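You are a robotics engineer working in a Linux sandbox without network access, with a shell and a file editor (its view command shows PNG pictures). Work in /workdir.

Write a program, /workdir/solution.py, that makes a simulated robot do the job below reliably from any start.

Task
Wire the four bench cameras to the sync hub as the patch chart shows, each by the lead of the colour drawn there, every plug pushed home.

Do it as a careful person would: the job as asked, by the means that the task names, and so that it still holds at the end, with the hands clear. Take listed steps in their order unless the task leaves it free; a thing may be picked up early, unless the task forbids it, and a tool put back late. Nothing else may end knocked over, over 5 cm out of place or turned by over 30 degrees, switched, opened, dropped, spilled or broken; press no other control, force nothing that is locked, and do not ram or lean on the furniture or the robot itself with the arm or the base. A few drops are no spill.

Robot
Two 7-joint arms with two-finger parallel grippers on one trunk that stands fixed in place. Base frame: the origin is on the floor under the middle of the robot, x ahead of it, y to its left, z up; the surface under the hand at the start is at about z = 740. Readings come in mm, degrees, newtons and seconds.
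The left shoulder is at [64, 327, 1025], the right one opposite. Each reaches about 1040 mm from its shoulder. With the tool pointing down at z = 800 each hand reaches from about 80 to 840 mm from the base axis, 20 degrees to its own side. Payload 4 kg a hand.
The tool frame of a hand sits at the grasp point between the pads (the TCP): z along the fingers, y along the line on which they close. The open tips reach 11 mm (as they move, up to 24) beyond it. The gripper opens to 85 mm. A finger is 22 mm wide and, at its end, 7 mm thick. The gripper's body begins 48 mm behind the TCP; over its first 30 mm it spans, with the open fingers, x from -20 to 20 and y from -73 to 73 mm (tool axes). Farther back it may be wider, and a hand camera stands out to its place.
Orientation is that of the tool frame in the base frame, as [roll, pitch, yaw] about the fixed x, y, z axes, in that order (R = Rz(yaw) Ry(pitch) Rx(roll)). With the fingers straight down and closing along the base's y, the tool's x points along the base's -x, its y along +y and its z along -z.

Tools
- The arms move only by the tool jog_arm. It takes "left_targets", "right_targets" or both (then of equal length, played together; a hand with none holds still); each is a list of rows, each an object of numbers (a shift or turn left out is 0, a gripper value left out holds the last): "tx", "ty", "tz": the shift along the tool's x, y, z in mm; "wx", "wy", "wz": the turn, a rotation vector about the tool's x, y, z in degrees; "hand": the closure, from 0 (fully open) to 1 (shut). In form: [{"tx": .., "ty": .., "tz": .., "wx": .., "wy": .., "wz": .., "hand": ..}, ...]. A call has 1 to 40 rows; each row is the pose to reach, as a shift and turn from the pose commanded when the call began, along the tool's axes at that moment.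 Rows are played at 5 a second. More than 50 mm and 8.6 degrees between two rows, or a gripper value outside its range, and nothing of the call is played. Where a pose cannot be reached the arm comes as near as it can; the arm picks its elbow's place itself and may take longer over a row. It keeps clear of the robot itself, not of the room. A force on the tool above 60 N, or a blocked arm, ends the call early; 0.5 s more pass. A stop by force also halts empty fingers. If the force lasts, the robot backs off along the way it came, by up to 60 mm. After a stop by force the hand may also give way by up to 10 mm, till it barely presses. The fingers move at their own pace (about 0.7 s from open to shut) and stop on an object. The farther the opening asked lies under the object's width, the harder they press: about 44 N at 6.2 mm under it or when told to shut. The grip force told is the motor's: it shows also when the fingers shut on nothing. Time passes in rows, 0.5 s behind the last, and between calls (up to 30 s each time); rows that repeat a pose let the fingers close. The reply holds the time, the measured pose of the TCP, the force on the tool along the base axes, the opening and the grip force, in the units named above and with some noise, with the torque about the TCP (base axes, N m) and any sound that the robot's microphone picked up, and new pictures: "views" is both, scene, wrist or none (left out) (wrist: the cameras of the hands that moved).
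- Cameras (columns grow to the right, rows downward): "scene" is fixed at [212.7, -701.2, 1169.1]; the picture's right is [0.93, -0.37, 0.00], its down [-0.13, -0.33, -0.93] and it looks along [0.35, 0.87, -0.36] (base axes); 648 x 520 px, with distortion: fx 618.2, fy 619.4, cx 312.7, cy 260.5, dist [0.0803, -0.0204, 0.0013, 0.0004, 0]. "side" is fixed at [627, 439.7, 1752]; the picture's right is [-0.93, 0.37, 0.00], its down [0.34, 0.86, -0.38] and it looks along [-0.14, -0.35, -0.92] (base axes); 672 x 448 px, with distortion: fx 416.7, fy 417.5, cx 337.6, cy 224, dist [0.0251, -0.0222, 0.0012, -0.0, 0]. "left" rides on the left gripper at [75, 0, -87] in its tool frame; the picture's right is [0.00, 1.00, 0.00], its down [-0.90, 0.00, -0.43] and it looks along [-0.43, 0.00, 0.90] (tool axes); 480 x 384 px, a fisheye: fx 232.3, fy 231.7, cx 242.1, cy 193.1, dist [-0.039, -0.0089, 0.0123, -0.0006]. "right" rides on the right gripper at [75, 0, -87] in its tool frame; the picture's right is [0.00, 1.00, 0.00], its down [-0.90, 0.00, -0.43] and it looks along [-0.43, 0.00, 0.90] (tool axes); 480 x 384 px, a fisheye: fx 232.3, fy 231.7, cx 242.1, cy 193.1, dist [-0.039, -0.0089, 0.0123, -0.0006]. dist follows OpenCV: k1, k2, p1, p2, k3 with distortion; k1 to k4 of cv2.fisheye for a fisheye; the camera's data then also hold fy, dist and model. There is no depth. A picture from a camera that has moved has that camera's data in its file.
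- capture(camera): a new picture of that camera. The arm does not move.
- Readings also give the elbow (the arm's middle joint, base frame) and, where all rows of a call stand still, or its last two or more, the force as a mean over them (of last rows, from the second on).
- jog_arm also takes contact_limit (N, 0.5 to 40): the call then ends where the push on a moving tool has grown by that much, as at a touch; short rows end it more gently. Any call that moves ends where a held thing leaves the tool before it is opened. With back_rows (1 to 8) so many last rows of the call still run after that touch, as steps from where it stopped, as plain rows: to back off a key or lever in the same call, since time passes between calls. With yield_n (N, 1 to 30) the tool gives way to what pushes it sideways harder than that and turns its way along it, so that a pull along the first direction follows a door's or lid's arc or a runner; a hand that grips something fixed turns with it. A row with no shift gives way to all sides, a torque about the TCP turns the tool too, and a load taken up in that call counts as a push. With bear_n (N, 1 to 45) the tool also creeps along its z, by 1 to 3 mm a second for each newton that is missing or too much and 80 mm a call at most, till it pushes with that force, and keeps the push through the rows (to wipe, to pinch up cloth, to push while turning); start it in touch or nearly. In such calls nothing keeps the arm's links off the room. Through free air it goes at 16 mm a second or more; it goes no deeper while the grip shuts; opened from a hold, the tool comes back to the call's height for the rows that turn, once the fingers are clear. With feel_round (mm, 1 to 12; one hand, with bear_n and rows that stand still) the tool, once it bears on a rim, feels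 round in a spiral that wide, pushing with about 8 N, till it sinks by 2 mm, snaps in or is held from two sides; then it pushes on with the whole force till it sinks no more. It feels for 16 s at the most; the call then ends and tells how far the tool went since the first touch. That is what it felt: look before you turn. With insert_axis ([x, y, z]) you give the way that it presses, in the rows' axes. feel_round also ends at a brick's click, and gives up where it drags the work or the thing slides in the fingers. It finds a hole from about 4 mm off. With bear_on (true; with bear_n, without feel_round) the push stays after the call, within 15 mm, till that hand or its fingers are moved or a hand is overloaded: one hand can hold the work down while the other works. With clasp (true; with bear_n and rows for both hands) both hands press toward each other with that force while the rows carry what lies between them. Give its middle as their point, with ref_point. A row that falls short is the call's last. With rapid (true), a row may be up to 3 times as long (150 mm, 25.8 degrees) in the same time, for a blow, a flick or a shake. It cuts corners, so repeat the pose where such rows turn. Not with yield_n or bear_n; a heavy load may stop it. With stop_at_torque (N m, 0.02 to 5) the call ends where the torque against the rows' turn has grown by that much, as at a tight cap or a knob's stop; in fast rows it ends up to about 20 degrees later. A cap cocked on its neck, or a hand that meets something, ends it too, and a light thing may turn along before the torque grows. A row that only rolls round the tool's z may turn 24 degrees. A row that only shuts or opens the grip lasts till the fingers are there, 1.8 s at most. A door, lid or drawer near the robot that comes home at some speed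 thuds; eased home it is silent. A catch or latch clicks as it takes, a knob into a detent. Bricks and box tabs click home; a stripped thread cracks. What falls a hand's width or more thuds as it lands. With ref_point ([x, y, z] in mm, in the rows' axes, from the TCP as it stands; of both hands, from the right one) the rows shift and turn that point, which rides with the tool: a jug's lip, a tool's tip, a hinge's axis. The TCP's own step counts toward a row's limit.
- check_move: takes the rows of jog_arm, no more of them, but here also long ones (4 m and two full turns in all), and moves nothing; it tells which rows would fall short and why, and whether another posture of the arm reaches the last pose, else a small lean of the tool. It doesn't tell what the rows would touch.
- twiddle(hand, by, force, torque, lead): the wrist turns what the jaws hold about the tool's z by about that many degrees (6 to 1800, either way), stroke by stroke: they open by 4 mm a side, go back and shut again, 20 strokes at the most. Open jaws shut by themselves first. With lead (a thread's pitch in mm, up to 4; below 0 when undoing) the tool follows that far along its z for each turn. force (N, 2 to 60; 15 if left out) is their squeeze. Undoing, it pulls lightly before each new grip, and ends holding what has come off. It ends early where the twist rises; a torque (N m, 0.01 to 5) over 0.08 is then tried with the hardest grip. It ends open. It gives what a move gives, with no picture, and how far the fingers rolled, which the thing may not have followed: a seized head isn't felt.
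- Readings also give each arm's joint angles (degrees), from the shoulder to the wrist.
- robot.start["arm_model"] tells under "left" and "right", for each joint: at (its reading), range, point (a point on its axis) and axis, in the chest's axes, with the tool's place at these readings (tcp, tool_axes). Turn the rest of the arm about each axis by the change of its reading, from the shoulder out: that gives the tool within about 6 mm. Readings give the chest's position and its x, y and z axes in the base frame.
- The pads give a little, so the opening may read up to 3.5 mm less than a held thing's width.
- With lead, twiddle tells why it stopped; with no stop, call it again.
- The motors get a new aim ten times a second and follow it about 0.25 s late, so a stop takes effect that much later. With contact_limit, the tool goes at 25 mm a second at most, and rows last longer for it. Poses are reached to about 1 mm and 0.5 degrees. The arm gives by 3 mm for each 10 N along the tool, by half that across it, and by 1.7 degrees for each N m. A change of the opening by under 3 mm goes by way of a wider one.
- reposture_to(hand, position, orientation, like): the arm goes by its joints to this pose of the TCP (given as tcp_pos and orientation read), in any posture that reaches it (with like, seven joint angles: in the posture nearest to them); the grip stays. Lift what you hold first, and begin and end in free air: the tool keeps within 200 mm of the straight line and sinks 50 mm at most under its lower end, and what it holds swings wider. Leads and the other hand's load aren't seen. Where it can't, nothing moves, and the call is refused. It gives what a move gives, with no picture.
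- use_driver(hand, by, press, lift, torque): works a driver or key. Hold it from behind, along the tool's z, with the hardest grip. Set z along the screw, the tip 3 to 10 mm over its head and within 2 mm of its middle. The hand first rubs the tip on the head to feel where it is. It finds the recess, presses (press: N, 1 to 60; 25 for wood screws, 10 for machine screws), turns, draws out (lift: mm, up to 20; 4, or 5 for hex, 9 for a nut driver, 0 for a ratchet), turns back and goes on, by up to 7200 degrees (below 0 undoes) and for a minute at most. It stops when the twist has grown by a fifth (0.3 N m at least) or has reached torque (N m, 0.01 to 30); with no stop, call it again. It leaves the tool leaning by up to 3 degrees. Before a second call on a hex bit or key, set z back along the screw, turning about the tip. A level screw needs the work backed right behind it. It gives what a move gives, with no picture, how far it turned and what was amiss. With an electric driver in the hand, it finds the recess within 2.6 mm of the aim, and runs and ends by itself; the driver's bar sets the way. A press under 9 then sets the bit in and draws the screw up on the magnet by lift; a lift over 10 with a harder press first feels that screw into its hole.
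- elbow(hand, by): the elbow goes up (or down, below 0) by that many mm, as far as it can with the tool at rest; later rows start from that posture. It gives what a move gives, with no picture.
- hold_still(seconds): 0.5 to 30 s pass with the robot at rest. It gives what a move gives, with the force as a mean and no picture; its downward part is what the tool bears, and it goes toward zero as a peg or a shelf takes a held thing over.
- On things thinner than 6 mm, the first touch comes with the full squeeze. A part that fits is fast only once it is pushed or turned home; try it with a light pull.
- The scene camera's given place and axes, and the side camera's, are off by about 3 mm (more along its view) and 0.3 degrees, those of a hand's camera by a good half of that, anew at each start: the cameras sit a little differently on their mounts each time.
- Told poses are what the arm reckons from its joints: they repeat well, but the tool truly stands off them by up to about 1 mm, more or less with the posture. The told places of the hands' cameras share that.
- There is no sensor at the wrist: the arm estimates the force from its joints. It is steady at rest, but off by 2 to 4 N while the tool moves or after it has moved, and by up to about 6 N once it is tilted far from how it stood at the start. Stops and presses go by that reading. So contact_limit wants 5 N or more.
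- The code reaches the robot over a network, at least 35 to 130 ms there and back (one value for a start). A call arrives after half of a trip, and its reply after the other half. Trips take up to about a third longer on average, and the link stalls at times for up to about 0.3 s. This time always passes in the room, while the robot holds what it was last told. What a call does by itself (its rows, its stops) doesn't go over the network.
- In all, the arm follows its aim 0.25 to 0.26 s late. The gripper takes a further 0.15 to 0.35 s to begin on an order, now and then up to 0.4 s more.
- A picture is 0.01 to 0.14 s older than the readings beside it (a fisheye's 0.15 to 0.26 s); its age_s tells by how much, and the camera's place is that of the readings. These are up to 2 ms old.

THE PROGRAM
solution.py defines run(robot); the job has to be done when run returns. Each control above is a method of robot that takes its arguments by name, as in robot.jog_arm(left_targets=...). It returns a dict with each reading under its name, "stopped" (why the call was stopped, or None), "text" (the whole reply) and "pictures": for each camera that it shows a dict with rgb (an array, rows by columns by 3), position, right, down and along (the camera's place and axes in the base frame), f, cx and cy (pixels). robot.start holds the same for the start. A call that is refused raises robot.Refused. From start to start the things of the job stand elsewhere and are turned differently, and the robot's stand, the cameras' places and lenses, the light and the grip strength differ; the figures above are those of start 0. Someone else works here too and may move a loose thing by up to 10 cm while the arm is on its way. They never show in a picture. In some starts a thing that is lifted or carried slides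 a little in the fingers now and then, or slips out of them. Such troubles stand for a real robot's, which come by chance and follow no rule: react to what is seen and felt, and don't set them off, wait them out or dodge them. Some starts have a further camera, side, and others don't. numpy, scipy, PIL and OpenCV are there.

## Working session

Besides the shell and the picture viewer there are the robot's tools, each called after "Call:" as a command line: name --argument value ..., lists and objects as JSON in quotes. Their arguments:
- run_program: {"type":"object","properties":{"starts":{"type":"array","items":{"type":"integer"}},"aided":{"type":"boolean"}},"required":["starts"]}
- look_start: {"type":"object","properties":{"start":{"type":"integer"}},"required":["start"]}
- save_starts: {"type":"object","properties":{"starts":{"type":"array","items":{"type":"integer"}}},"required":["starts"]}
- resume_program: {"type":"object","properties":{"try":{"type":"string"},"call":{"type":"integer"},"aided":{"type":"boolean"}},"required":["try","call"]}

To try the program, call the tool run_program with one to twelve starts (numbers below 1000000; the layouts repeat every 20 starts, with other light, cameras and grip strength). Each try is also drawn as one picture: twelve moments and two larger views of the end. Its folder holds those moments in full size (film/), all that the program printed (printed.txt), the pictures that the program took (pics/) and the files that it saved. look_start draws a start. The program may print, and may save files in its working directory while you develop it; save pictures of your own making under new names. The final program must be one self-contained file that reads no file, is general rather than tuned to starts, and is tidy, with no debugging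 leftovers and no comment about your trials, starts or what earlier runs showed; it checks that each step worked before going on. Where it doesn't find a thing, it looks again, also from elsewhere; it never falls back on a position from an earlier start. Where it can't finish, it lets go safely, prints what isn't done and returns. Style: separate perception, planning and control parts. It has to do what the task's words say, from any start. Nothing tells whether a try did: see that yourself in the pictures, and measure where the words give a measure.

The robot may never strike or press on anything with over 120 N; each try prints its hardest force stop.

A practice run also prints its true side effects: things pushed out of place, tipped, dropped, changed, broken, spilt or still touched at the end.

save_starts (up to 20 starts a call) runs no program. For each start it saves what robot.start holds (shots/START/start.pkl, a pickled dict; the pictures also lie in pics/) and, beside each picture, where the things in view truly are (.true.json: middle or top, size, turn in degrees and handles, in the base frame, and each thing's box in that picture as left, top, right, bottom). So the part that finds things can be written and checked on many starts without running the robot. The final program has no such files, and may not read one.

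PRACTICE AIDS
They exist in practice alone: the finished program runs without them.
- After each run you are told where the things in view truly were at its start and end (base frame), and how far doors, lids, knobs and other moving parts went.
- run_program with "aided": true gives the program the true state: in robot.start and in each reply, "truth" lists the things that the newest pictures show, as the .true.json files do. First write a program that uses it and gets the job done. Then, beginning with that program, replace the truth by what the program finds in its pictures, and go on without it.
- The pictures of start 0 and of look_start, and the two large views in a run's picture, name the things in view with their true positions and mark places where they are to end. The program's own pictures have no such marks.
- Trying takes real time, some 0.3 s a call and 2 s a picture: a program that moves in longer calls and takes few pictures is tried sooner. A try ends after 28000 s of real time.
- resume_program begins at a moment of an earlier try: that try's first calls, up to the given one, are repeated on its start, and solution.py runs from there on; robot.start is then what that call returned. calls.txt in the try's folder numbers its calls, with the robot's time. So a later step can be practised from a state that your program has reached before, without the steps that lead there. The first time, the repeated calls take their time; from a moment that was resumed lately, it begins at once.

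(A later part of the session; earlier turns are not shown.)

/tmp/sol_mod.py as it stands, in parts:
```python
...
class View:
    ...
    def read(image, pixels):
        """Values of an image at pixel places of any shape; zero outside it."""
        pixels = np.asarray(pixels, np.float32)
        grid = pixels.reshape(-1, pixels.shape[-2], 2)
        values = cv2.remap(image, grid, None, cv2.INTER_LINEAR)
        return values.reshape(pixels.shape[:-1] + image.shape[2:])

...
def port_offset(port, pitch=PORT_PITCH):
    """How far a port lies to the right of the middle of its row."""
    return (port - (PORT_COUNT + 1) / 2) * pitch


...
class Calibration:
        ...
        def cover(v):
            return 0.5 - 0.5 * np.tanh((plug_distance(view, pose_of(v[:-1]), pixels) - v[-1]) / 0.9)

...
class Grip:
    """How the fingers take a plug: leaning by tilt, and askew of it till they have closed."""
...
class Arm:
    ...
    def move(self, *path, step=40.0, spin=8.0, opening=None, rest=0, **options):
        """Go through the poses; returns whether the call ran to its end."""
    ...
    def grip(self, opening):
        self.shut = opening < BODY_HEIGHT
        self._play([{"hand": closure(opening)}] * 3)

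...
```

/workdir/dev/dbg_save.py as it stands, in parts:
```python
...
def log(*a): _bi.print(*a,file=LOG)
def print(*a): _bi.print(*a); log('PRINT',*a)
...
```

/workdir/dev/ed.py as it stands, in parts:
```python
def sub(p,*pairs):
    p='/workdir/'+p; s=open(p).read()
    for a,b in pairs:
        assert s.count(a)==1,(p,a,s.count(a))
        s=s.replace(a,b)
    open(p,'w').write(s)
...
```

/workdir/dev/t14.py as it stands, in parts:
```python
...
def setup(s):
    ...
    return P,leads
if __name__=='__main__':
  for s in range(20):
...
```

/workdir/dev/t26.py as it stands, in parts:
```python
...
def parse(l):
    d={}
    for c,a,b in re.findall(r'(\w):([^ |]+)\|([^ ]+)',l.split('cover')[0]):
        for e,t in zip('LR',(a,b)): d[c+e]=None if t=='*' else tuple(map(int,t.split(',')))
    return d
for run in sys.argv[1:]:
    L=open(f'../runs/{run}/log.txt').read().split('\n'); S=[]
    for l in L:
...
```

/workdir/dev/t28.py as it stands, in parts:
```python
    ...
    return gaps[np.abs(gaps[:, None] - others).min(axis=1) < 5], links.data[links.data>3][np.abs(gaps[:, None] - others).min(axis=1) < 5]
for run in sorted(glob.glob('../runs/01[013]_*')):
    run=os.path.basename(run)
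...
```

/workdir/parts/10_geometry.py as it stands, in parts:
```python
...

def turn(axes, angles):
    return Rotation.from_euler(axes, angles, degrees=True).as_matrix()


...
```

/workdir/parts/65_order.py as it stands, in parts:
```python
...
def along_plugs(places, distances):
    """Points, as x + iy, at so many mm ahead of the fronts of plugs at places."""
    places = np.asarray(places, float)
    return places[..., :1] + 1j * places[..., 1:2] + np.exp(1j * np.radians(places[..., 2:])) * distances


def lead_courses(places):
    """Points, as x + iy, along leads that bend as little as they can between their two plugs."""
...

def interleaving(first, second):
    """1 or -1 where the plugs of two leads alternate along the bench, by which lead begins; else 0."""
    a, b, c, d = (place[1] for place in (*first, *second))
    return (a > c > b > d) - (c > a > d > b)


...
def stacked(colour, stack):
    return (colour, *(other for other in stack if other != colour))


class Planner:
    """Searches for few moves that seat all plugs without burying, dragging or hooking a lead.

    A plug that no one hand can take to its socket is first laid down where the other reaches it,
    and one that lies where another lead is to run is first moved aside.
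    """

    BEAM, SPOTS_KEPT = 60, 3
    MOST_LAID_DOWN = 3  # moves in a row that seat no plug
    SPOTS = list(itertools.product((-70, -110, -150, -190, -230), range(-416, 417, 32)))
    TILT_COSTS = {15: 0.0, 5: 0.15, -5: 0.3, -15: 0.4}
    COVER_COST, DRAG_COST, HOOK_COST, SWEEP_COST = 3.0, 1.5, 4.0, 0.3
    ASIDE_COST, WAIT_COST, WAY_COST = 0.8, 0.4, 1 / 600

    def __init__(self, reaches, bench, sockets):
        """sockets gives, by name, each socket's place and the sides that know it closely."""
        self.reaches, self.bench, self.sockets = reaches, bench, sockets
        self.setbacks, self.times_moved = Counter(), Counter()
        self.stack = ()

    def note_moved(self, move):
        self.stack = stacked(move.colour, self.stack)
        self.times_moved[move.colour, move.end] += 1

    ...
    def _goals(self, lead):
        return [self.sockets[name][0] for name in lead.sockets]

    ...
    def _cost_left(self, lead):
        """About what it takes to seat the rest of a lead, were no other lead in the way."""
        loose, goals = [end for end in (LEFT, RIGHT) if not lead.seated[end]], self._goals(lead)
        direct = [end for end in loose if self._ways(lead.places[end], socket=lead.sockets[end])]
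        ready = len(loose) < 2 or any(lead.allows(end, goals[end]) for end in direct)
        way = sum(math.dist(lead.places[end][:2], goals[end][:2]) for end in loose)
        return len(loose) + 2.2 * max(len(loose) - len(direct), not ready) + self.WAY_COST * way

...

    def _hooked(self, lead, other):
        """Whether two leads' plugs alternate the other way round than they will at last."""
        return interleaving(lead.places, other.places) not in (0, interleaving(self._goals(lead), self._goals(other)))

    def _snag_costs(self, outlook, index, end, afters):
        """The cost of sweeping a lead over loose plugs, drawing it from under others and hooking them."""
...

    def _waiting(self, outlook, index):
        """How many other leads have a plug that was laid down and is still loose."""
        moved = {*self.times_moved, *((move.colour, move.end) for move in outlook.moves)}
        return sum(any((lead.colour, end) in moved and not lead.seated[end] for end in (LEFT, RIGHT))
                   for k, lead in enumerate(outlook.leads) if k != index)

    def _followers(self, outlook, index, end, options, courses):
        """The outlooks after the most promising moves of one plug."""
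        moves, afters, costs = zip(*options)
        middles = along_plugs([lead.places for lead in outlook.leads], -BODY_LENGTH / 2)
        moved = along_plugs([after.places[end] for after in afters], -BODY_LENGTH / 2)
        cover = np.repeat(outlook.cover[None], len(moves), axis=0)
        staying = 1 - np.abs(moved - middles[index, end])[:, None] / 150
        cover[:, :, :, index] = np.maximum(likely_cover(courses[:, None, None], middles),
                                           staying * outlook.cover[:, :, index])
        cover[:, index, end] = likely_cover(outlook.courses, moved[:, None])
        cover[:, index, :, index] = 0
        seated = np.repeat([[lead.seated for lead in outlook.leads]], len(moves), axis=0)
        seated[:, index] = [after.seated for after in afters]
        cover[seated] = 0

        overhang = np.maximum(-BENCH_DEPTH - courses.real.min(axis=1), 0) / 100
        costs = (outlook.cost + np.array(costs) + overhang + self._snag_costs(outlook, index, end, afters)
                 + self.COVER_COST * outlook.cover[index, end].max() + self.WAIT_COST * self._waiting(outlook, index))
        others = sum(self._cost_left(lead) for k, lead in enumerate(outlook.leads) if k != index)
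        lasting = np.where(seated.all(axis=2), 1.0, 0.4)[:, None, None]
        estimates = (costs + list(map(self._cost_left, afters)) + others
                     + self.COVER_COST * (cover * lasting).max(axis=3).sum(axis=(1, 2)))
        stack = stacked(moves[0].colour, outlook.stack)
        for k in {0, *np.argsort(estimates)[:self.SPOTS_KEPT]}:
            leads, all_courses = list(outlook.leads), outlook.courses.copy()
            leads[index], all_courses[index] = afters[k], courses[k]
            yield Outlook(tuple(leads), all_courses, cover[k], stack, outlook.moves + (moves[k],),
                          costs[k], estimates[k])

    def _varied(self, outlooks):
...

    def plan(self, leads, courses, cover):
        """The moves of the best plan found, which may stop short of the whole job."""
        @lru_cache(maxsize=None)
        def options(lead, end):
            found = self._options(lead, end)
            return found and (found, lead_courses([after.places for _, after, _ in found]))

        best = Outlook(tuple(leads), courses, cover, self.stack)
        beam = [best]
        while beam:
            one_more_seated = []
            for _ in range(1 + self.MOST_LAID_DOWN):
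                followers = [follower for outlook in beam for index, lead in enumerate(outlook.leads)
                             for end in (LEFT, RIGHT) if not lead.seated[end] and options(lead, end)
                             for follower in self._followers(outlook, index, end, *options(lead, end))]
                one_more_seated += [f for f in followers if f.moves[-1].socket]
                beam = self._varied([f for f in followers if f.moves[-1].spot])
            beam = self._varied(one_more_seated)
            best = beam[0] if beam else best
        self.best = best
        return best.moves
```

```bash
cd /workdir && cp -r parts /tmp/parts_v3 && cat > parts/63_pair.py <<'E'


# ======================================================================================
# Planning: how two leads lie on one another
# ======================================================================================


@dataclass(frozen=True)
class Pair:
    """Two leads, 0 and 1, with the plugs 0, 1 and 2, 3: where along the bench these are, and the tangle.

    The tangle is Conway's fraction of the two cables. It begins as 0/1 for leads side by side and
    changes whenever a plug passes one of the other lead. upper is the lead that lies on the other.
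    """

    ys: tuple
    seated: tuple = (False,) * 4
    tangle: tuple = (0, 1)
    upper: int = None

    TOUCH = 90  # leads whose plugs are farther apart than this don't touch

    @staticmethod
    def seen(ys, seated, uppers):
        """From the upper lead at each crossing, beginning with the one farthest from the plugs."""
        left = int(sum(ys[2:]) > sum(ys[:2]))
        twists = sum((-1) ** k * (1 if upper == left else -1) for k, upper in enumerate(uppers))
        a, b, c, d = sorted(ys, reverse=True)
        places = (a, c, b, d) if twists % 2 else (a, b, c, d)
        pair = Pair(places[2 * left:] + places[:2 * left], seated, (twists, 1), uppers[-1] if uppers else None)
        return pair.now(ys, seated)

    @property
    def crossings(self):
        """How many crossings no sliding of the cables can take out."""
        return sum(map(abs, self.tangle)) - 1

    @property
    def gap(self):
        return max(min(self.ys[:2]) - max(self.ys[2:]), min(self.ys[2:]) - max(self.ys[:2]))

    def passed(self, plug, y):
        """The other lead's plugs that a plug passes on its way to y, in that order."""
        between = [k for k in range(4) if k // 2 != plug // 2 and (self.ys[k] > self.ys[plug]) != (self.ys[k] > y)]
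        return sorted(between, key=lambda k: abs(self.ys[k] - self.ys[plug]))

    def after(self, plug, y, seated, lifted=True):
        """The pair once a plug is at y; a lifted plug passes over the others, a dragged one keeps its layer."""
        (p, q), lead = self.tangle, plug // 2
        rightward = 1 if y < self.ys[plug] else -1
        over = rightward if lifted or self.upper == lead else -rightward
        for k in self.passed(plug, y):
            in_middle = sum(self.ys[other] > self.ys[k] for other in range(4) if other != plug) == 1
            ways = [(p + sign * q, q) if in_middle else (p, q - sign * p) for sign in (over, -over)]
            p, q = ways[0] if lifted else min(ways, key=lambda way: abs(way[0]) + abs(way[1]))
        pair = Pair(put(self.ys, plug, y), put(self.seated, plug, seated), (p, q), self.upper)
        if pair.crossings == 1:
            first = int(max(pair.ys[2:]) > max(pair.ys[:2]))
            return replace(pair, upper=first if p * q > 0 else 1 - first)
        if pair.gap > self.TOUCH and lifted:
            return replace(pair, upper=None)
        return replace(pair, upper=lead) if lifted and self.passed(plug, y) else pair

    def now(self, ys, seated, lifted=None):
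        """The pair with its plugs where they are found, after one of them may have been lifted."""
        pair = self
        for plug in sorted(range(4), key=lambda k: k != lifted):
            pair = pair.after(plug, ys[plug], seated[plug], plug == lifted)
        return pair
E
python3 - <<'E'
import re
s=open('/workdir/parts/10_geometry.py').read()
s=s.replace('''def turn(axes, angles):''','''def put(values, index, value):
    return (*values[:index], value, *values[index + 1:])


def turn(axes, angles):''')
open('/workdir/parts/10_geometry.py','w').write(s)
E
cd dev && cat > t29.py <<'E'
from lib import *
import re
SOCK={'A':310,'B':190,'C':-190,'D':-310,**{str(k):-port_offset(k) for k in range(1,7)}}
W={'y':'A3','r':'B5','g':'2C','b':'4D'}
INIT={1:{'br':'rb','yb':'by'},3:{'yb':'yy'},4:{'gy':'yg'},5:{'yb':'bb'},6:{'br':'br','yb':'bb'},9:{'br':'rb'},12:{'br':'rb','yb':'bb'},13:{'yb':'bb'},14:{'gy':'yy'},16:{'gy':'gg','yb':'yy'},0:{'yb':'yy'}}
def parse(l):
    d={}
    for c,a,b in re.findall(r'(\w):([^ |]+)\|([^ ]+)',l.split('cover')[0]):
        for e,t in enumerate((a,b)): d[c,e]=((0,SOCK[W[c][e]],0),True) if t=='*' else (tuple(map(int,t.split(','))),False)
    return d
rows=[]
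for run in sorted(glob.glob('../runs/01[013]_*')):
    run=os.path.basename(run); s=int(run.split('start')[1])%20
    L=open(f'../runs/{run}/log.txt').read().split('\n'); S=[]
    for l in L:
        if l.startswith('SCENE'): S.append([parse(l),''])
        elif l.startswith('PLAN'): S[-1][1]=(l.split()+[''])[1]
        elif l.startswith('TUG') and S and 'None' not in l: S[-1][1]+='T'
    keys=[a+b for a,b in itertools.combinations('gybr',2)]
    def st(d,k): 
        v=[d[c,e] for c in k for e in (0,1)]; return tuple(p[1] for p,_ in v),tuple(f for _,f in v)
    P={k:Pair.seen(*st(S[0][0],k),[k.index(c) for c in INIT.get(s,{}).get(k,'')]) for k in keys}
    for n,((a,m),(b,_)) in enumerate(zip(S,S[1:])):
        if 'T' in m or len(b)<8 or not m: break
        c,e=m[0],'LR'.index(m[1]); length=math.dist(a[c,e][0][:2],b[c,e][0][:2])
        own=0 if a[c,1-e][1] else math.dist(a[c,1-e][0][:2],b[c,1-e][0][:2])
        for k in keys:
            if c in k:
                i=k.index(c); o=k[1-i]; plug=2*i+e; bef=P[k]; aft=bef.after(plug,b[c,e][0][1],b[c,e][1])
                passed=bef.passed(plug,b[c,e][0][1])
                loose=sum(not a[o,j][1] for j in (0,1))
                disp=max(math.dist(a[o,j][0][:2],b[o,j][0][:2]) for j in (0,1))
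                kind='WRAP' if aft.crossings>max(1,bef.crossings) else 'undo' if bef.crossings>1 and aft.crossings<bef.crossings else 'clasped' if bef.crossings>1 else 'under' if bef.upper==1-i else 'top' if bef.upper==i or passed else 'apart'
                if length>25: rows.append((kind,loose,not a[c,1-e][1],len(passed)>0,disp,own,f'{run[-2:].strip("t")}.{n}{m[:2]}/{o}',length))
            P[k]=P[k].now(*st(b,k),2*k.index(c)+e if c in k else None)
import collections
G=collections.defaultdict(list)
for r in rows: G[r[:4]].append(r[4:])
for k in sorted(G):
    v=G[k]
    if k[0] in('apart',) or (k[0]=='top'): print(k,len(v),'other>14:',[f'{t}:{d:.0f}' for d,o,t,l in v if d>14])
    else: print(k,len(v),*[f'{t}:{d:.0f}'+(f'|{o:.0f}' if k[2] else '') for d,o,t,l in v if k[1] or k[2] or d>5])
E
python3 t29.py
```

```text
('WRAP', 0, True, True) 3 16.7gR/r:0|10 16.8gL/r:0|10 24.8gL/y:0|1
('WRAP', 1, False, True) 1 33.8gR/r:37
('WRAP', 1, True, True) 3 4.7gL/y:11|0 26.2rR/b:5|2 29.2rL/b:112|1
('WRAP', 2, False, True) 1 24.1yL/g:170
('apart', 0, False, False) 5 other>14: []
('apart', 0, True, False) 19 other>14: []
('apart', 1, False, False) 5 other>14: ['33.9yL/r:72']
('apart', 1, True, False) 19 other>14: []
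('apart', 2, False, False) 38 other>14: []
('apart', 2, True, False) 124 other>14: []
('clasped', 0, False, False) 1
('clasped', 0, True, True) 1 24.7gR/y:0|14
('clasped', 1, False, False) 3 4.8gR/y:66 4.9yL/g:5 26.3rL/b:99
('clasped', 1, True, False) 2 21.1yR/b:28|0 29.3rR/b:8|36
('clasped', 1, True, True) 2 4.6gR/y:6|6 26.1rL/b:107|2
('clasped', 2, False, False) 2 1.4yL/b:70 4.5yL/g:18
('clasped', 2, True, False) 9 1.0rL/b:77|5 1.1yR/b:1|0 1.3rR/b:1|5 4.3yR/g:1|1 21.0bR/y:8|17 24.0yR/g:1|1 26.0bL/r:2|4 29.1bL/r:4|15 32.2bL/r:1|16
('clasped', 2, True, True) 1 21.0bR/r:1|17
('top', 0, False, False) 22 other>14: ['16.21rR/b:281']
('top', 0, False, True) 11 other>14: ['16.23bR/g:57']
('top', 0, True, False) 10 other>14: []
('top', 0, True, True) 26 other>14: []
('top', 1, False, False) 17 other>14: []
('top', 1, False, True) 4 other>14: ['0.8gR/r:56']
('top', 1, True, False) 10 other>14: []
('top', 1, True, True) 49 other>14: ['16.7rR/g:35', '16.8rL/g:82', '16.7gR/y:38', '3.8gR/r:45']
('top', 2, False, False) 6 other>14: []
('top', 2, False, True) 9 other>14: []
('top', 2, True, False) 5 other>14: []
('top', 2, True, True) 8 other>14: []
('under', 0, False, False) 23
('under', 0, False, True) 4 16.11yL/r:87
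('under', 0, True, False) 8 0.5bL/y:0|1 16.6yR/r:0|1 25.3yL/g:0|45 25.7bL/g:0|1 25.7bL/r:0|1 33.3yR/b:0|6 34.3yL/g:0|5 34.5bL/g:0|1
('under', 0, True, True) 2 27.9gR/y:0|58 33.4rL/b:0|2
('under', 1, False, False) 16 0.3yL/g:103 0.7bR/r:1 16.4yL/g:1 16.9gR/b:5 16.9gR/r:3 16.10bR/r:136 16.23bR/r:200 16.25gL/r:1 16.28gL/r:0 16.29gL/r:1 16.31gL/r:0 16.35gL/r:0 16.38gL/r:0 16.43gL/r:0 5.3yR/b:0 25.8yR/b:0
('under', 1, False, True) 2 0.10rL/g:126 16.6bR/g:148
('under', 1, True, False) 1 16.7rR/b:65|2
('under', 1, True, True) 1 16.8rL/b:177|29
('under', 2, False, False) 5 16.1bR/y:1 16.5bR/y:1 3.2yL/g:103 3.5bR/r:0 27.4bR/r:108
('under', 2, False, True) 1 16.6bR/r:45
('under', 2, True, False) 8 0.5bL/r:0|1 16.0bL/y:2|6 16.1yR/g:43|2 16.0bL/y:1|5 16.6yR/g:39|1 5.0yL/b:29|33 25.3yL/b:42|45 32.0yR/b:2|1
('under', 2, True, True) 1 34.0gR/y:1|3
('undo', 0, False, True) 1
```

```bash
cd /workdir/dev && cat ed.py | head -20 && python3 - <<'E'
from ed import *
P='/workdir/parts/'
sub(P+'63_pair.py',
('''            pair = pair.after(plug, ys[plug], seated[plug], plug == lifted)
        return pair
''','''            pair = pair.after(plug, ys[plug], seated[plug], plug == lifted)
        return pair

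    def snag(self, plug, y, after):
        """The cost of what carrying a plug to y may do to the pair's loose plugs."""
        lead = plug // 2
        exposure = 0.15 + 2.5 * (not all(self.seated[2 - 2 * lead:4 - 2 * lead])) + 0.8 * (not self.seated[plug ^ 1])
        pull = min(max((abs(y - self.ys[plug]) - 30) / 120, 0.15), 1)
        caught = after.crossings if after.crossings > 1 else self.upper == 1 - lead and self.crossings < 2
        return exposure * pull * caught + 0.2 * sum(not self.seated[k] for k in self.passed(plug, y))


@lru_cache(maxsize=200000)
def pair_step(pair, goals, plug, y, seated):
    """The pair after a move, that move's snag, and the least snag of then seating the rest."""
    after = pair.after(plug, y, seated)
    rest = (sum(pair_step(after, goals, k, goals[k], True)[1:]) for k in range(4) if not after.seated[k])
    return after, pair.snag(plug, y, after), min(rest, default=0.0)
'''))
between(P+'65_order.py','def interleaving(first, second):','class Planner:','''@dataclass
class Outlook:
    """The bench after some moves.

    cover[lead, end, other] tells how another lead hides a plug. pairs holds each two leads' Pair
    by their indices, and snags what that pair is still likely to cost.
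    """

    leads: tuple
    courses: np.ndarray
    cover: np.ndarray
    pairs: dict
    snags: dict
    moves: tuple = ()
    cost: float = 0.0
    estimate: float = 0.0


''')
sub(P+'65_order.py',
('''    COVER_COST, DRAG_COST, HOOK_COST, SWEEP_COST = 3.0, 1.5, 4.0, 0.3
    ASIDE_COST, WAIT_COST, WAY_COST = 0.8, 0.4, 1 / 600
''','''    COVER_COST, ASIDE_COST, WAIT_COST, WAY_COST = 3.0, 0.8, 0.4, 1 / 600
'''),
('''        self.stack = ()

    def note_moved(self, move):
        self.stack = stacked(move.colour, self.stack)
''','''
    def note_moved(self, move):
'''),
('''        costs = (outlook.cost + np.array(costs) + overhang + self._snag_costs(outlook, index, end, afters)
                 + self.COVER_COST * outlook.cover[index, end].max() + self.WAIT_COST * self._waiting(outlook, index))
        others = sum(self._cost_left(lead) for k, lead in enumerate(outlook.leads) if k != index)
''','''        steps = self._pair_steps(outlook, index, end, afters)
        snags_now, snags_left = sum((np.array([step[1:] for step in row]).T for row in steps.values()),
                                    np.zeros((2, len(moves))))
        costs = (outlook.cost + np.array(costs) + overhang + snags_now
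                 + self.COVER_COST * outlook.cover[index, end].max() + self.WAIT_COST * self._waiting(outlook, index))
        others = (sum(self._cost_left(lead) for k, lead in enumerate(outlook.leads) if k != index)
                  + sum(snag for key, snag in outlook.snags.items() if key not in steps))
'''),
('''list(map(self._cost_left, afters)) + others
''','''list(map(self._cost_left, afters)) + others + snags_left
'''),
('''        stack = stacked(moves[0].colour, outlook.stack)
''',''),
('''            yield Outlook(tuple(leads), all_courses, cover[k], stack, outlook.moves + (moves[k],),
                          costs[k], estimates[k])
''','''            pairs = {**outlook.pairs, **{key: row[k][0] for key, row in steps.items()}}
            snags = {**outlook.snags, **{key: row[k][2] for key, row in steps.items()}}
            yield Outlook(tuple(leads), all_courses, cover[k], pairs, snags, outlook.moves + (moves[k],),
                          costs[k], estimates[k])
'''),
('def plan(self, leads, courses, cover):','def plan(self, leads, courses, cover, pairs):'),
('''        best = Outlook(tuple(leads), courses, cover, self.stack)
''','''        snags = {key: pair_snags(pair, self._pair_goals(leads, key)) for key, pair in pairs.items()}
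        best = Outlook(tuple(leads), courses, cover, pairs, snags)
'''))
between(P+'65_order.py','    def _hooked(self, lead, other):','    def _waiting(self','''    def _pair_goals(self, leads, key):
        return tuple(goal[1] for index in key for goal in self._goals(leads[index]))

    def _pair_steps(self, outlook, index, end, afters):
        """For each pair that a lead is in, what each of its moves makes of that pair."""
        targets, steps = [(after.places[end][1], after.seated[end]) for after in afters], {}
        for key, pair in outlook.pairs.items():
            if index in key:
                goals, plug = self._pair_goals(outlook.leads, key), 2 * key.index(index) + end
                by_target = {target: pair_step(pair, goals, plug, *target) for target in set(targets)}
                steps[key] = [by_target[target] for target in targets]
        return steps

''')
between(P+'63_pair.py','@lru_cache(maxsize=200000)','    return after, pair.snag','''@lru_cache(maxsize=100000)
def pair_snags(pair, goals):
    """The least cost in snags of taking a pair's loose plugs straight to their goals."""
    return min((sum(pair_step(pair, goals, plug, goals[plug], True)[1:])
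                for plug in range(4) if not pair.seated[plug]), default=0.0)


@lru_cache(maxsize=100000)
def pair_step(pair, goals, plug, y, seated):
    """The pair after a move, the cost in snags of that move, and that of the rest."""
    after = pair.after(plug, y, seated)
''')
sub(P+'63_pair.py',('min(rest, default=0.0)','pair_snags(after, goals)'))
s=open('t14.py').read()
s=s[:s.index("if __name__")]+'''INIT={1:{'br':'rb','yb':'by'},3:{'yb':'yy'},4:{'gy':'yg'},5:{'yb':'bb'},6:{'br':'br','yb':'bb'},9:{'br':'rb'},12:{'br':'rb','yb':'bb'},13:{'yb':'bb'},14:{'gy':'yy'},16:{'gy':'gg','yb':'yy'},0:{'yb':'yy'}}
def one(s):
    P,leads=setup(s)
    C=lead_courses([l.places for l in leads]); M=along_plugs([l.places for l in leads],-12.5)
    d=np.abs(C[None,None]-M[:,:,None]).min(-1); cover=np.clip((25-d)/10,0,1)
    for k in range(4): cover[k,:,k]=0
    pairs={}
    for i,j in itertools.combinations(range(4),2):
        k=leads[i].colour[0]+leads[j].colour[0]; I=INIT.get(s,{})
        pairs[i,j]=Pair.seen(tuple(p[1] for n in (i,j) for p in leads[n].places),(False,)*4,[k.index(c) for c in I.get(k,I.get(k[::-1],''))])
    t=time.time(); mv=P.plan(leads,C,cover,pairs)
    return f"{s} {time.time()-t:.0f}s {P.best.cost:.1f} "+' '.join(f"{m.colour[0]}{'LR'[m.end]}{m.side[0]}{'' if m.grip==Grip(15,0) else (m.grip.tilt,m.grip.askew)}>{m.socket or m.spot[:2]}".replace(' ','') for m in mv)+f"  {INIT.get(s,'')} "+' '.join(f"{l.colour[0]}{l.places[0][1]},{l.places[1][1]}" for l in leads)
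if __name__=='__main__':
    import multiprocessing as mp
    with mp.Pool(min(os.cpu_count(),8)) as p: print('\\n'.join(p.map(one,[int(a) for a in sys.argv[1:]] or range(20),1)).replace("'",''))
'''
open('t14.py','w').write(s)
E
nproc; OMP_NUM_THREADS=1 python3 t14.py
```

```text
def sub(p,*pairs):
    p='/workdir/'+p; s=open(p).read()
    for a,b in pairs:
        assert s.count(a)==1,(p,a,s.count(a))
        s=s.replace(a,b)
    open(p,'w').write(s)
def between(p,a,b,new):
    p='/workdir/'+p; s=open(p).read()
    assert s.count(a)==1,(p,a,s.count(a))
    i=s.index(a); j=s.index(b,i) if b else len(s)
    open(p,'w').write(s[:i]+new+s[j:])
2
0 [659.  78.] 5.6s 18.3 yRl>3 gRl>(-230,0,-45) gLl>2 yLl>A gRr>C bLl>4 rLr>(-190,64,45) rRr>5 rLl>B bRr>D
1 [560.  78.] 5.9s 21.2 yRl>3 bLl>4 rLr>(-110,96,45) rRr>5 rLl>B bRr>D gLl>(-110,352,45) gRl>(-230,0,-45) yLl>A gLl>2 gRr>C
2 [608. -21.] 5.9s 18.9 yRl>3 gRl>(-150,0,-45) gLl>2 gRr>C yLl>A bLl>4 rLr>(-70,96,45) rRr>5 rLl>B bRr>D
3 [560. -20.] 5.9s 20.3 yRl>3 rLr>(-150,64,45) rRr>5 rLl>B gRl>(-230,0,-45) yLl>A gLl>2 bRr>D gRr>C bLl>4
4 [510.  79.] 5.5s 19.9 gRl>(-70,0,-15) gLl(15,10)>2 gRr>C yLl>A yRl>3 bLl>4 rLr>(-110,0,45) rRr>5 rLl>B bRr>D
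5 [510. -71.] 5.8s 20.5 gRl>(-150,0,-45) gLl>2 gRr>C yLl>A yRl>3 rLr(5,0)>(-190,64,45) bLl>4 bRr>D rRr(5,0)>5 rLl>B
6 [559. -20.] 5.8s 23.0 yRl>3 gRl>(-190,0,-45) gLl>2 gRr>C yLl>A rLr>(-190,64,45) rRr>5 rLl>B bLl>4 bRr>D
7 [560. -25.] 5.2s 20.3 yLl>A bLl>4 rLr>(-150,0,45) bRr>D rRr>5 yRl>3 gRl>(-230,0,-45) gLl>2 rLl>B gRr>C
8 [608. -22.] 5.9s 22.0 yRl>3 gRl>(-150,0,-30) gLl>2 gRr>C yLl>A bLl>4 rLr(15,-10)>(-110,0,45) bRr>D rRr>5 rLl>B
9 [707.  28.] 6.8s 21.6 yRl>3 gRl>(-230,0,-45) yLl>A gLl>2 bLl>4 rLr>(-190,96,45) rRr>5 rLl>B bRr>D gRr>C
10 [657.  28.] 5.8s 20.1 bLl>4 yRl>3 gRl>(-70,-64,-45) gLl>2 gRr>C yLl>A rLr>(-110,0,45) rRr>5 rLl>B bRr>D
11 [706.  28.] 6.4s 18.0 yRl>3 bLl>4 gRl>(-70,-64,-45) gLl>2 gRr>C rLr>(-70,96,45) rRr>5 rLl>B bRr>D yLl>A
12 [659.  28.] 7.0s 20.5 yRl>3 yLl>A bLl>4 rLr>(-70,96,45) rRr>5 rLl>B bRr>D gRl>(-190,-64,-45) gLl>2 gRr>C
13 [658.  78.] 6.1s 18.5 bRr>D bLl>4 yRl>3 rLr>(-70,64,45) rRr>5 rLl>B gRl>(-230,0,-45) gLl>2 gRr>C yLl>A
14 [508. -72.] 6.3s 19.2 gRl>(-70,0,-30) gLl>2 gRr>C yLl>A yRl>3 bLl>4 rLr(5,0)>(-230,64,45) rRr>5 rLl>B bRr>D
15 [558. -21.] 5.8s 19.6 bLl>4 gRl>(-150,-32,-45) gLl>2 gRr>C yLl>A yRl>3 rLr>(-70,96,45) rRr>5 rLl>B bRr>D
16 [ 507. -121.] 6.2s 20.9 bRr>D bLl>4 yRl>3 rLr>(-110,64,45) rRr>5 rLl>B gRl>(-190,-64,-45) gLl>2 gRr>C yLl>A
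17 [610. -71.] 5.2s 23.7 bLl>4 bRr>D yRl>3 rLr>(-70,64,30) rRr>5 rLl>B gRl>(-110,0,-45) gLl>2 gRr>C yLl>A
18 [708.  27.] 5.9s 17.6 yLl>A yRl>3 bLl>4 gRl>(-150,0,-45) gLl>2 gRr>C rLr>(-70,96,45) rRr>5 rLl>B bRr>D
19 [658. -70.] 6.7s 22.3 bLl>4 rLr>(-70,64,30) rRr>5 rLl>B bRr>D gRl>(-110,0,-45) gLl>2 gRr>C yLl>A yRl>3Traceback (most recent call last):
  File "<stdin>", line 3, in <module>
  File "/workdir/dev/ed.py", line 2, in sub
    p='/workdir/'+p; s=open(p).read()
                       ~~~~^^^
FileNotFoundError: [Errno 2] No such file or directory: '/workdir//workdir/parts/63_pair.py'
```

```bash
cd /workdir/dev && sed -i "s#p='/workdir/'+p;#p=os.path.join('/workdir',p);#; 1i import os" ed.py && python3 - <<'E'
from ed import *
P='/workdir/parts/'
sub(P+'63_pair.py',
('''            pair = pair.after(plug, ys[plug], seated[plug], plug == lifted)
        return pair
''','''            pair = pair.after(plug, ys[plug], seated[plug], plug == lifted)
        return pair

    def snag(self, plug, y, after):
        """The cost of what carrying a plug to y may do to the pair's loose plugs."""
        lead = plug // 2
        exposure = 0.15 + 2.5 * (not all(self.seated[2 - 2 * lead:4 - 2 * lead])) + 0.8 * (not self.seated[plug ^ 1])
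        pull = min(max((abs(y - self.ys[plug]) - 30) / 120, 0.15), 1)
        caught = after.crossings if after.crossings > 1 else self.upper == 1 - lead and self.crossings < 2
        return exposure * pull * caught + 0.2 * sum(not self.seated[k] for k in self.passed(plug, y))


@lru_cache(maxsize=100000)
def pair_snags(pair, goals):
    """The least cost in snags of taking a pair's loose plugs straight to their goals."""
    return min((sum(pair_step(pair, goals, plug, goals[plug], True)[1:])
                for plug in range(4) if not pair.seated[plug]), default=0.0)


@lru_cache(maxsize=100000)
def pair_step(pair, goals, plug, y, seated):
    """The pair after a move, the cost in snags of that move, and that of the rest."""
    after = pair.after(plug, y, seated)
    return after, pair.snag(plug, y, after), pair_snags(after, goals)
'''))
between(P+'65_order.py','def interleaving(first, second):','class Planner:','''@dataclass
class Outlook:
    """The bench after some moves.

    cover[lead, end, other] tells how another lead hides a plug. pairs holds each two leads' Pair
    by their indices, and snags what that pair is still likely to cost.
    """

    leads: tuple
    courses: np.ndarray
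    cover: np.ndarray
    pairs: dict
    snags: dict
    moves: tuple = ()
    cost: float = 0.0
    estimate: float = 0.0


''')
sub(P+'65_order.py',
('''    COVER_COST, DRAG_COST, HOOK_COST, SWEEP_COST = 3.0, 1.5, 4.0, 0.3
    ASIDE_COST, WAIT_COST, WAY_COST = 0.8, 0.4, 1 / 600
''','''    COVER_COST, ASIDE_COST, WAIT_COST, WAY_COST = 3.0, 0.8, 0.4, 1 / 600
'''),
('''        self.stack = ()

    def note_moved(self, move):
        self.stack = stacked(move.colour, self.stack)
''','''
    def note_moved(self, move):
'''),
('''        costs = (outlook.cost + np.array(costs) + overhang + self._snag_costs(outlook, index, end, afters)
                 + self.COVER_COST * outlook.cover[index, end].max() + self.WAIT_COST * self._waiting(outlook, index))
        others = sum(self._cost_left(lead) for k, lead in enumerate(outlook.leads) if k != index)
''','''        steps = self._pair_steps(outlook, index, end, afters)
        snags_now, snags_left = sum((np.array([step[1:] for step in row]).T for row in steps.values()),
                                    np.zeros((2, len(moves))))
        costs = (outlook.cost + np.array(costs) + overhang + snags_now
                 + self.COVER_COST * outlook.cover[index, end].max() + self.WAIT_COST * self._waiting(outlook, index))
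        others = (sum(self._cost_left(lead) for k, lead in enumerate(outlook.leads) if k != index)
                  + sum(snag for key, snag in outlook.snags.items() if key not in steps))
'''),
('''list(map(self._cost_left, afters)) + others
''','''list(map(self._cost_left, afters)) + others + snags_left
'''),
('''        stack = stacked(moves[0].colour, outlook.stack)
''',''),
('''            yield Outlook(tuple(leads), all_courses, cover[k], stack, outlook.moves + (moves[k],),
                          costs[k], estimates[k])
''','''            pairs = {**outlook.pairs, **{key: row[k][0] for key, row in steps.items()}}
            snags = {**outlook.snags, **{key: row[k][2] for key, row in steps.items()}}
            yield Outlook(tuple(leads), all_courses, cover[k], pairs, snags, outlook.moves + (moves[k],),
                          costs[k], estimates[k])
'''),
('def plan(self, leads, courses, cover):','def plan(self, leads, courses, cover, pairs):'),
('''        best = Outlook(tuple(leads), courses, cover, self.stack)
''','''        snags = {key: pair_snags(pair, self._pair_goals(leads, key)) for key, pair in pairs.items()}
        best = Outlook(tuple(leads), courses, cover, pairs, snags)
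'''))
between(P+'65_order.py','    def _hooked(self, lead, other):','    def _waiting(self','''    def _pair_goals(self, leads, key):
        return tuple(goal[1] for index in key for goal in self._goals(leads[index]))

    def _pair_steps(self, outlook, index, end, afters):
        """For each pair that a lead is in, what each of its moves makes of that pair."""
        targets, steps = [(after.places[end][1], after.seated[end]) for after in afters], {}
        for key, pair in outlook.pairs.items():
            if index in key:
                goals, plug = self._pair_goals(outlook.leads, key), 2 * key.index(index) + end
                by_target = {target: pair_step(pair, goals, plug, *target) for target in set(targets)}
                steps[key] = [by_target[target] for target in targets]
        return steps

''')
s=open('t14.py').read()
s=s[:s.index("if __name__")]+'''INIT={1:{'br':'rb','yb':'by'},3:{'yb':'yy'},4:{'gy':'yg'},5:{'yb':'bb'},6:{'br':'br','yb':'bb'},9:{'br':'rb'},12:{'br':'rb','yb':'bb'},13:{'yb':'bb'},14:{'gy':'yy'},16:{'gy':'gg','yb':'yy'},0:{'yb':'yy'}}
def one(s):
    P,leads=setup(s)
    C=lead_courses([l.places for l in leads]); M=along_plugs([l.places for l in leads],-12.5)
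    d=np.abs(C[None,None]-M[:,:,None]).min(-1); cover=np.clip((25-d)/10,0,1)
    for k in range(4): cover[k,:,k]=0
    pairs={}
    for i,j in itertools.combinations(range(4),2):
        k=leads[i].colour[0]+leads[j].colour[0]; I=INIT.get(s,{})
        pairs[i,j]=Pair.seen(tuple(p[1] for n in (i,j) for p in leads[n].places),(False,)*4,[k.index(c) for c in I.get(k,I.get(k[::-1],''))])
    t=time.time(); mv=P.plan(leads,C,cover,pairs)
    return f"{s} {time.time()-t:.0f}s {P.best.cost:.1f} "+' '.join(f"{m.colour[0]}{'LR'[m.end]}{m.side[0]}{'' if m.grip==Grip(15,0) else (m.grip.tilt,m.grip.askew)}>{m.socket or m.spot[:2]}".replace(' ','') for m in mv)+f"  {INIT.get(s,'')} "+' '.join(f"{l.colour[0]}{l.places[0][1]},{l.places[1][1]}" for l in leads)
if __name__=='__main__':
    import multiprocessing as mp
    with mp.Pool(2) as p: print('\\n'.join(p.map(one,[int(a) for a in sys.argv[1:]] or range(20),1)).replace("'",''))
'''
open('t14.py','w').write(s)
E
OMP_NUM_THREADS=1 python3 t14.py
```

```text
0 8s 19.0 yRl>3 gRl>(-230,0) gLl>2 gRr>C yLl>A bLl>4 rLr>(-190,64) rRr>5 rLl>B bRr>D  {yb: yy} r-221,-291 y77,28 g340,265 b-53,-132
1 8s 32.5 bRr>(-110,-224) yRl>3 bLl>4 rLr>(-150,64) rRr>5 rLl>B bRr>D gRl>(-110,0) yLl>A gLl>2 gRr>C  {br: rb, yb: by} r-205,-280 y73,-1 g375,295 b-65,-149
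2 9s 18.3 bLl>4 yRl>3 gRl>(-70,-64) gLl>2 gRr>C yLl>A rLr>(-70,96) rRr>5 rLl>B bRr>D   r-216,-293 y130,59 g328,251 b-31,-111
3 7s 21.8 yRl>3 bLl>4 rLr>(-150,64) rRr>5 rLl>B bRr>D gRl>(-230,0) gLl>2 gRr>C yLl>A  {yb: yy} r-236,-314 y69,-7 g350,284 b-85,-162
4 8s 24.9 bLl>4 gRl>(-110,128) yRl>3 yLl>A gRl>(-150,0) gLl(5,0)>2 gRr>C rLr>(-110,0) rRr>5 rLl>B bRr>D  {gy: yg} r-291,-370 y172,92 g304,222 b-33,-110
5 8s 22.1 bLl>4 rLr(5,0)>(-190,0) rRr(5,0)>5 rLl>B bRr>D yRl>3 gRl>(-110,0) gLl>2 gRr>C yLl>A  {yb: bb} r-255,-332 y90,16 g355,276 b-39,-127
6 9s 24.7 yRl>3 rLr>(-110,0) bLl>4 bRr>D rRr>5 gRl>(-190,0) gLl>2 gRr>C yLl>A rLl>B  {br: br, yb: bb} r-228,-324 y130,57 g363,283 b1,-74
7 9s 19.9 yRl>3 yLl>A rLr>(-110,0) rRr>5 gRl>(-230,0) rLl>B bLl>4 bRr>D gLl>2 gRr>C   r-296,-371 y111,32 g247,167 b-99,-177
8 9s 20.6 yRl>3 bLl>4 rLr(15,-10)>(-150,0) rRr>5 rLl>B bRr>D gRl>(-70,-96) gLl>2 gRr>C yLl>A   r-306,-373 y89,9 g287,222 b-34,-110
9 9s 25.7 rRr>(-110,-320) bRr>D bLl>4 yRl>3 rLr>(-190,64) rRr>5 rLl>B gRl>(-230,0) gLl>2 gRr>C yLl>A  {br: rb} r-189,-261 y78,1 g344,265 b-57,-138
10 9s 18.5 bLl>4 yRl>3 gRl>(-70,-64) gLl>2 gRr>C yLl>A rLr>(-110,0) rRr>5 rLl>B bRr>D   r-267,-347 y185,104 g318,239 b-17,-85
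11 10s 17.5 yRl>3 bLl>4 gRl>(-70,-64) gLl>2 gRr>C yLl>A rLr>(-190,64) rRr>5 rLl>B bRr>D   r-225,-301 y145,66 g310,243 b-41,-116
12 10s 26.8 bRr>(-190,-224) yRl>3 yLl>A bLl>4 rLr>(-70,96) rRr>5 rLl>B bRr>D gRl>(-190,-64) gLl>2 gRr>C  {br: rb, yb: bb} r-217,-293 y62,-13 g307,227 b-74,-153
13 9s 18.4 yRl>3 bLl>4 rLr>(-70,64) rRr>5 rLl>B bRr>D gRl>(-230,0) gLl>2 gRr>C yLl>A  {yb: bb} r-189,-268 y93,20 g273,202 b-44,-116
14 9s 21.4 yRl>3 bLl>4 gRl(5,0)>(-150,288) gRl(5,0)>(-110,-64) gLl>2 gRr>C yLl>A rLr(5,0)>(-230,64) rRr>5 rLl>B bRr>D  {gy: yy} r-211,-289 y190,108 g326,247 b-53,-133
15 9s 19.8 bLl>4 gRl>(-150,-32) gLl>2 gRr>C yRl>3 yLl>A rLr>(-70,96) rRr>5 rLl>B bRr>D   r-221,-297 y192,114 g348,269 b-79,-150
16 9s 24.3 bLl>4 rLr(5,0)>(-190,0) rRr>5 rLl>B yRl>3 gRl>(-110,-96) gLl>2 gRr>C yLl>A bRr>D  {gy: gg, yb: yy} r-208,-286 y134,61 g289,214 b6,-65
17 11s 23.9 bLl>4 rLr>(-230,0) rRr>5 rLl>B bRr>D gRl>(-110,0) gLl>2 gRr>C yRl>3 yLl>A   r-205,-277 y153,73 g365,292 b-7,-77
18 12s 18.3 yLl>A yRl>3 bLl>4 gRl>(-150,0) gLl>2 gRr>C rLr>(-70,96) rRr>5 rLl>B bRr>D   r-226,-306 y119,52 g254,175 b-26,-104
19 9s 21.6 bLl>4 rLr>(-70,64) rRr>5 rLl>B bRr>D gRl>(-110,0) gLl>2 gRr>C yRl>3 yLl>A   r-210,-276 y200,123 g387,307 b-60,-140
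```

```bash
cd /workdir/dev && python3 - <<'E'
from ed import *
sub('parts/63_pair.py',
('''        lead = plug // 2
        exposure = 0.15 + 2.5 * (not all(self.seated[2 - 2 * lead:4 - 2 * lead])) + 0.8 * (not self.seated[plug ^ 1])
''','''        lead, others = plug // 2, [k for k in range(4) if k // 2 != plug // 2]
        exposure = 0.2 + 4.5 * (not all(self.seated[k] for k in others)) + 2.0 * (not self.seated[plug ^ 1])
'''))
sub('parts/65_order.py',('= 3.0, 0.8, 0.4, 1 / 600','= 4.0, 0.8, 0.4, 1 / 600'))
s=open('t14.py').read()
s=s.replace("def one(s):\n","def one(s):\n    Planner.BEAM=int(os.environ.get('BEAM',Planner.BEAM))\n")
s=s.replace('''+f"  {INIT.get(s,'')} "+' '.join(f"{l.colour[0]}{l.places[0][1]},{l.places[1][1]}" for l in leads)''','''+os.environ.get('V','')*0''')
open('t14.py','w').write(s)
E
OMP_NUM_THREADS=1 python3 t14.py > /tmp/a.txt;  BEAM=200 OMP_NUM_THREADS=1 python3 t14.py > /tmp/b.txt; python3 - <<'E'
for a,b in zip(open('/tmp/a.txt'),open('/tmp/b.txt')):
    print(a.strip())
    if float(a.split()[2])-float(b.split()[2])>0.4: print('   ->',b.strip())
E
```

```text
0 8s 19.8 yRl>3 gRl>(-230,0) gLl>2 gRr>C yLl>A bLl>4 rLr>(-190,64) rRr>5 rLl>B bRr>D
1 8s 40.1 yRl>(-110,-96) bRr>(-110,-224) bLl>4 rRr>(-110,-352) bRr>D yRl>3 rLr>(-190,32) rRr>5 rLl>B yLl>(-110,256) gRl>(-110,0) yLl>A gLl>2 gRr>C
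2 8s 18.8 bLl>4 yRl>3 gRl>(-70,-64) gLl>2 gRr>C yLl>A rLr>(-70,96) rRr>5 rLl>B bRr>D
3 8s 23.3 yRl>3 bLl>4 rLr>(-150,64) rRr>5 rLl>B bRr>D gRl>(-230,0) gLl>2 gRr>C yLl>A
4 8s 27.4 bLl>4 gRl>(-110,128) yRl>3 yLl>A gRl>(-150,0) gLl(5,0)>2 gRr>C rLr>(-110,0) rRr>5 rLl>B bRr>D
5 8s 23.9 bLl>4 rLr(5,0)>(-190,0) rRr(5,0)>5 rLl>B bRr>D yRl>3 gRl>(-110,0) gLl>2 gRr>C yLl>A
6 9s 27.7 yRl>3 rLr>(-110,0) bLl>4 bRr>D rRr>5 gRl>(-190,0) gLl>2 gRr>C yLl>A rLl>B
7 9s 22.7 yRl>3 yLl>A rLr>(-110,0) gRl>(-230,0) gLl>2 rRr>5 rLl>B bLl>4 bRr>D gRr>C
   -> 7 16s 21.7 yRl>3 yLl>A rLr>(-110,0) rRr>5 gRl>(-230,0) rLl>B bLl>4 bRr>D gLl>2 gRr>C
8 9s 21.8 yRl>3 bLl>4 rLr(15,-10)>(-150,0) rRr>5 rLl>B bRr>D gRl>(-70,-96) gLl>2 gRr>C yLl>A
9 9s 28.0 bRr>(-150,-192) bLl>4 rLr>(-70,32) rRr>5 rLl>B bRr>D yRl>3 gRl>(-230,0) gLl>2 gRr>C yLl>A
10 9s 19.1 bLl>4 yRl>3 gRl>(-70,-64) gLl>2 gRr>C yLl>A rLr>(-110,0) rRr>5 rLl>B bRr>D
11 9s 17.8 yRl>3 bLl>4 gRl>(-70,-64) gLl>2 gRr>C yLl>A rLr>(-190,64) rRr>5 rLl>B bRr>D
12 10s 29.4 bRr>(-150,-224) yRl>3 rLr>(-190,32) rRr>5 rLl>B bRr>D gRl>(-230,0) gLl>2 gRr>C yLl>A bLl>4
13 8s 19.4 yRl>3 bLl>4 rLr>(-70,64) rRr>5 rLl>B bRr>D gRl>(-230,0) gLl>2 gRr>C yLl>A
14 8s 22.5 bLl>4 yRl>3 gRl(5,0)>(-150,288) gRl(5,0)>(-110,-64) gLl>2 gRr>C yLl>A rLr(5,0)>(-230,64) rRr>5 rLl>B bRr>D
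15 9s 21.2 bLl>4 gRl>(-150,-32) gLl>2 gRr>C yRl>3 yLl>A rLr>(-70,96) rRr>5 rLl>B bRr>D
16 8s 27.0 bLl>(-150,-32) bRr(15,-10)>(-70,-128) bLl>4 yRl>3 rLr>(-70,64) rRr>5 rLl>B bRr>D gRl>(-190,-64) gLl>2 gRr>C yLl>A
17 9s 25.5 bRr>(-70,-128) bLl>4 yRl>3 rLr>(-70,64) rRr>5 rLl>B bRr>D gRl>(-110,0) gLl>2 gRr>C yLl>A
18 10s 19.1 yRl>3 gRl>(-190,-32) gLl>2 gRr>C yLl>A bLl>4 rLr>(-70,96) rRr>5 rLl>B bRr>D
19 10s 23.1 bLl>4 rLr>(-70,64) rRr>5 yLl>(-70,256) rLl>B bRr>D gRl>(-110,0) gLl>2 gRr>C yLl>A yRl>3
```

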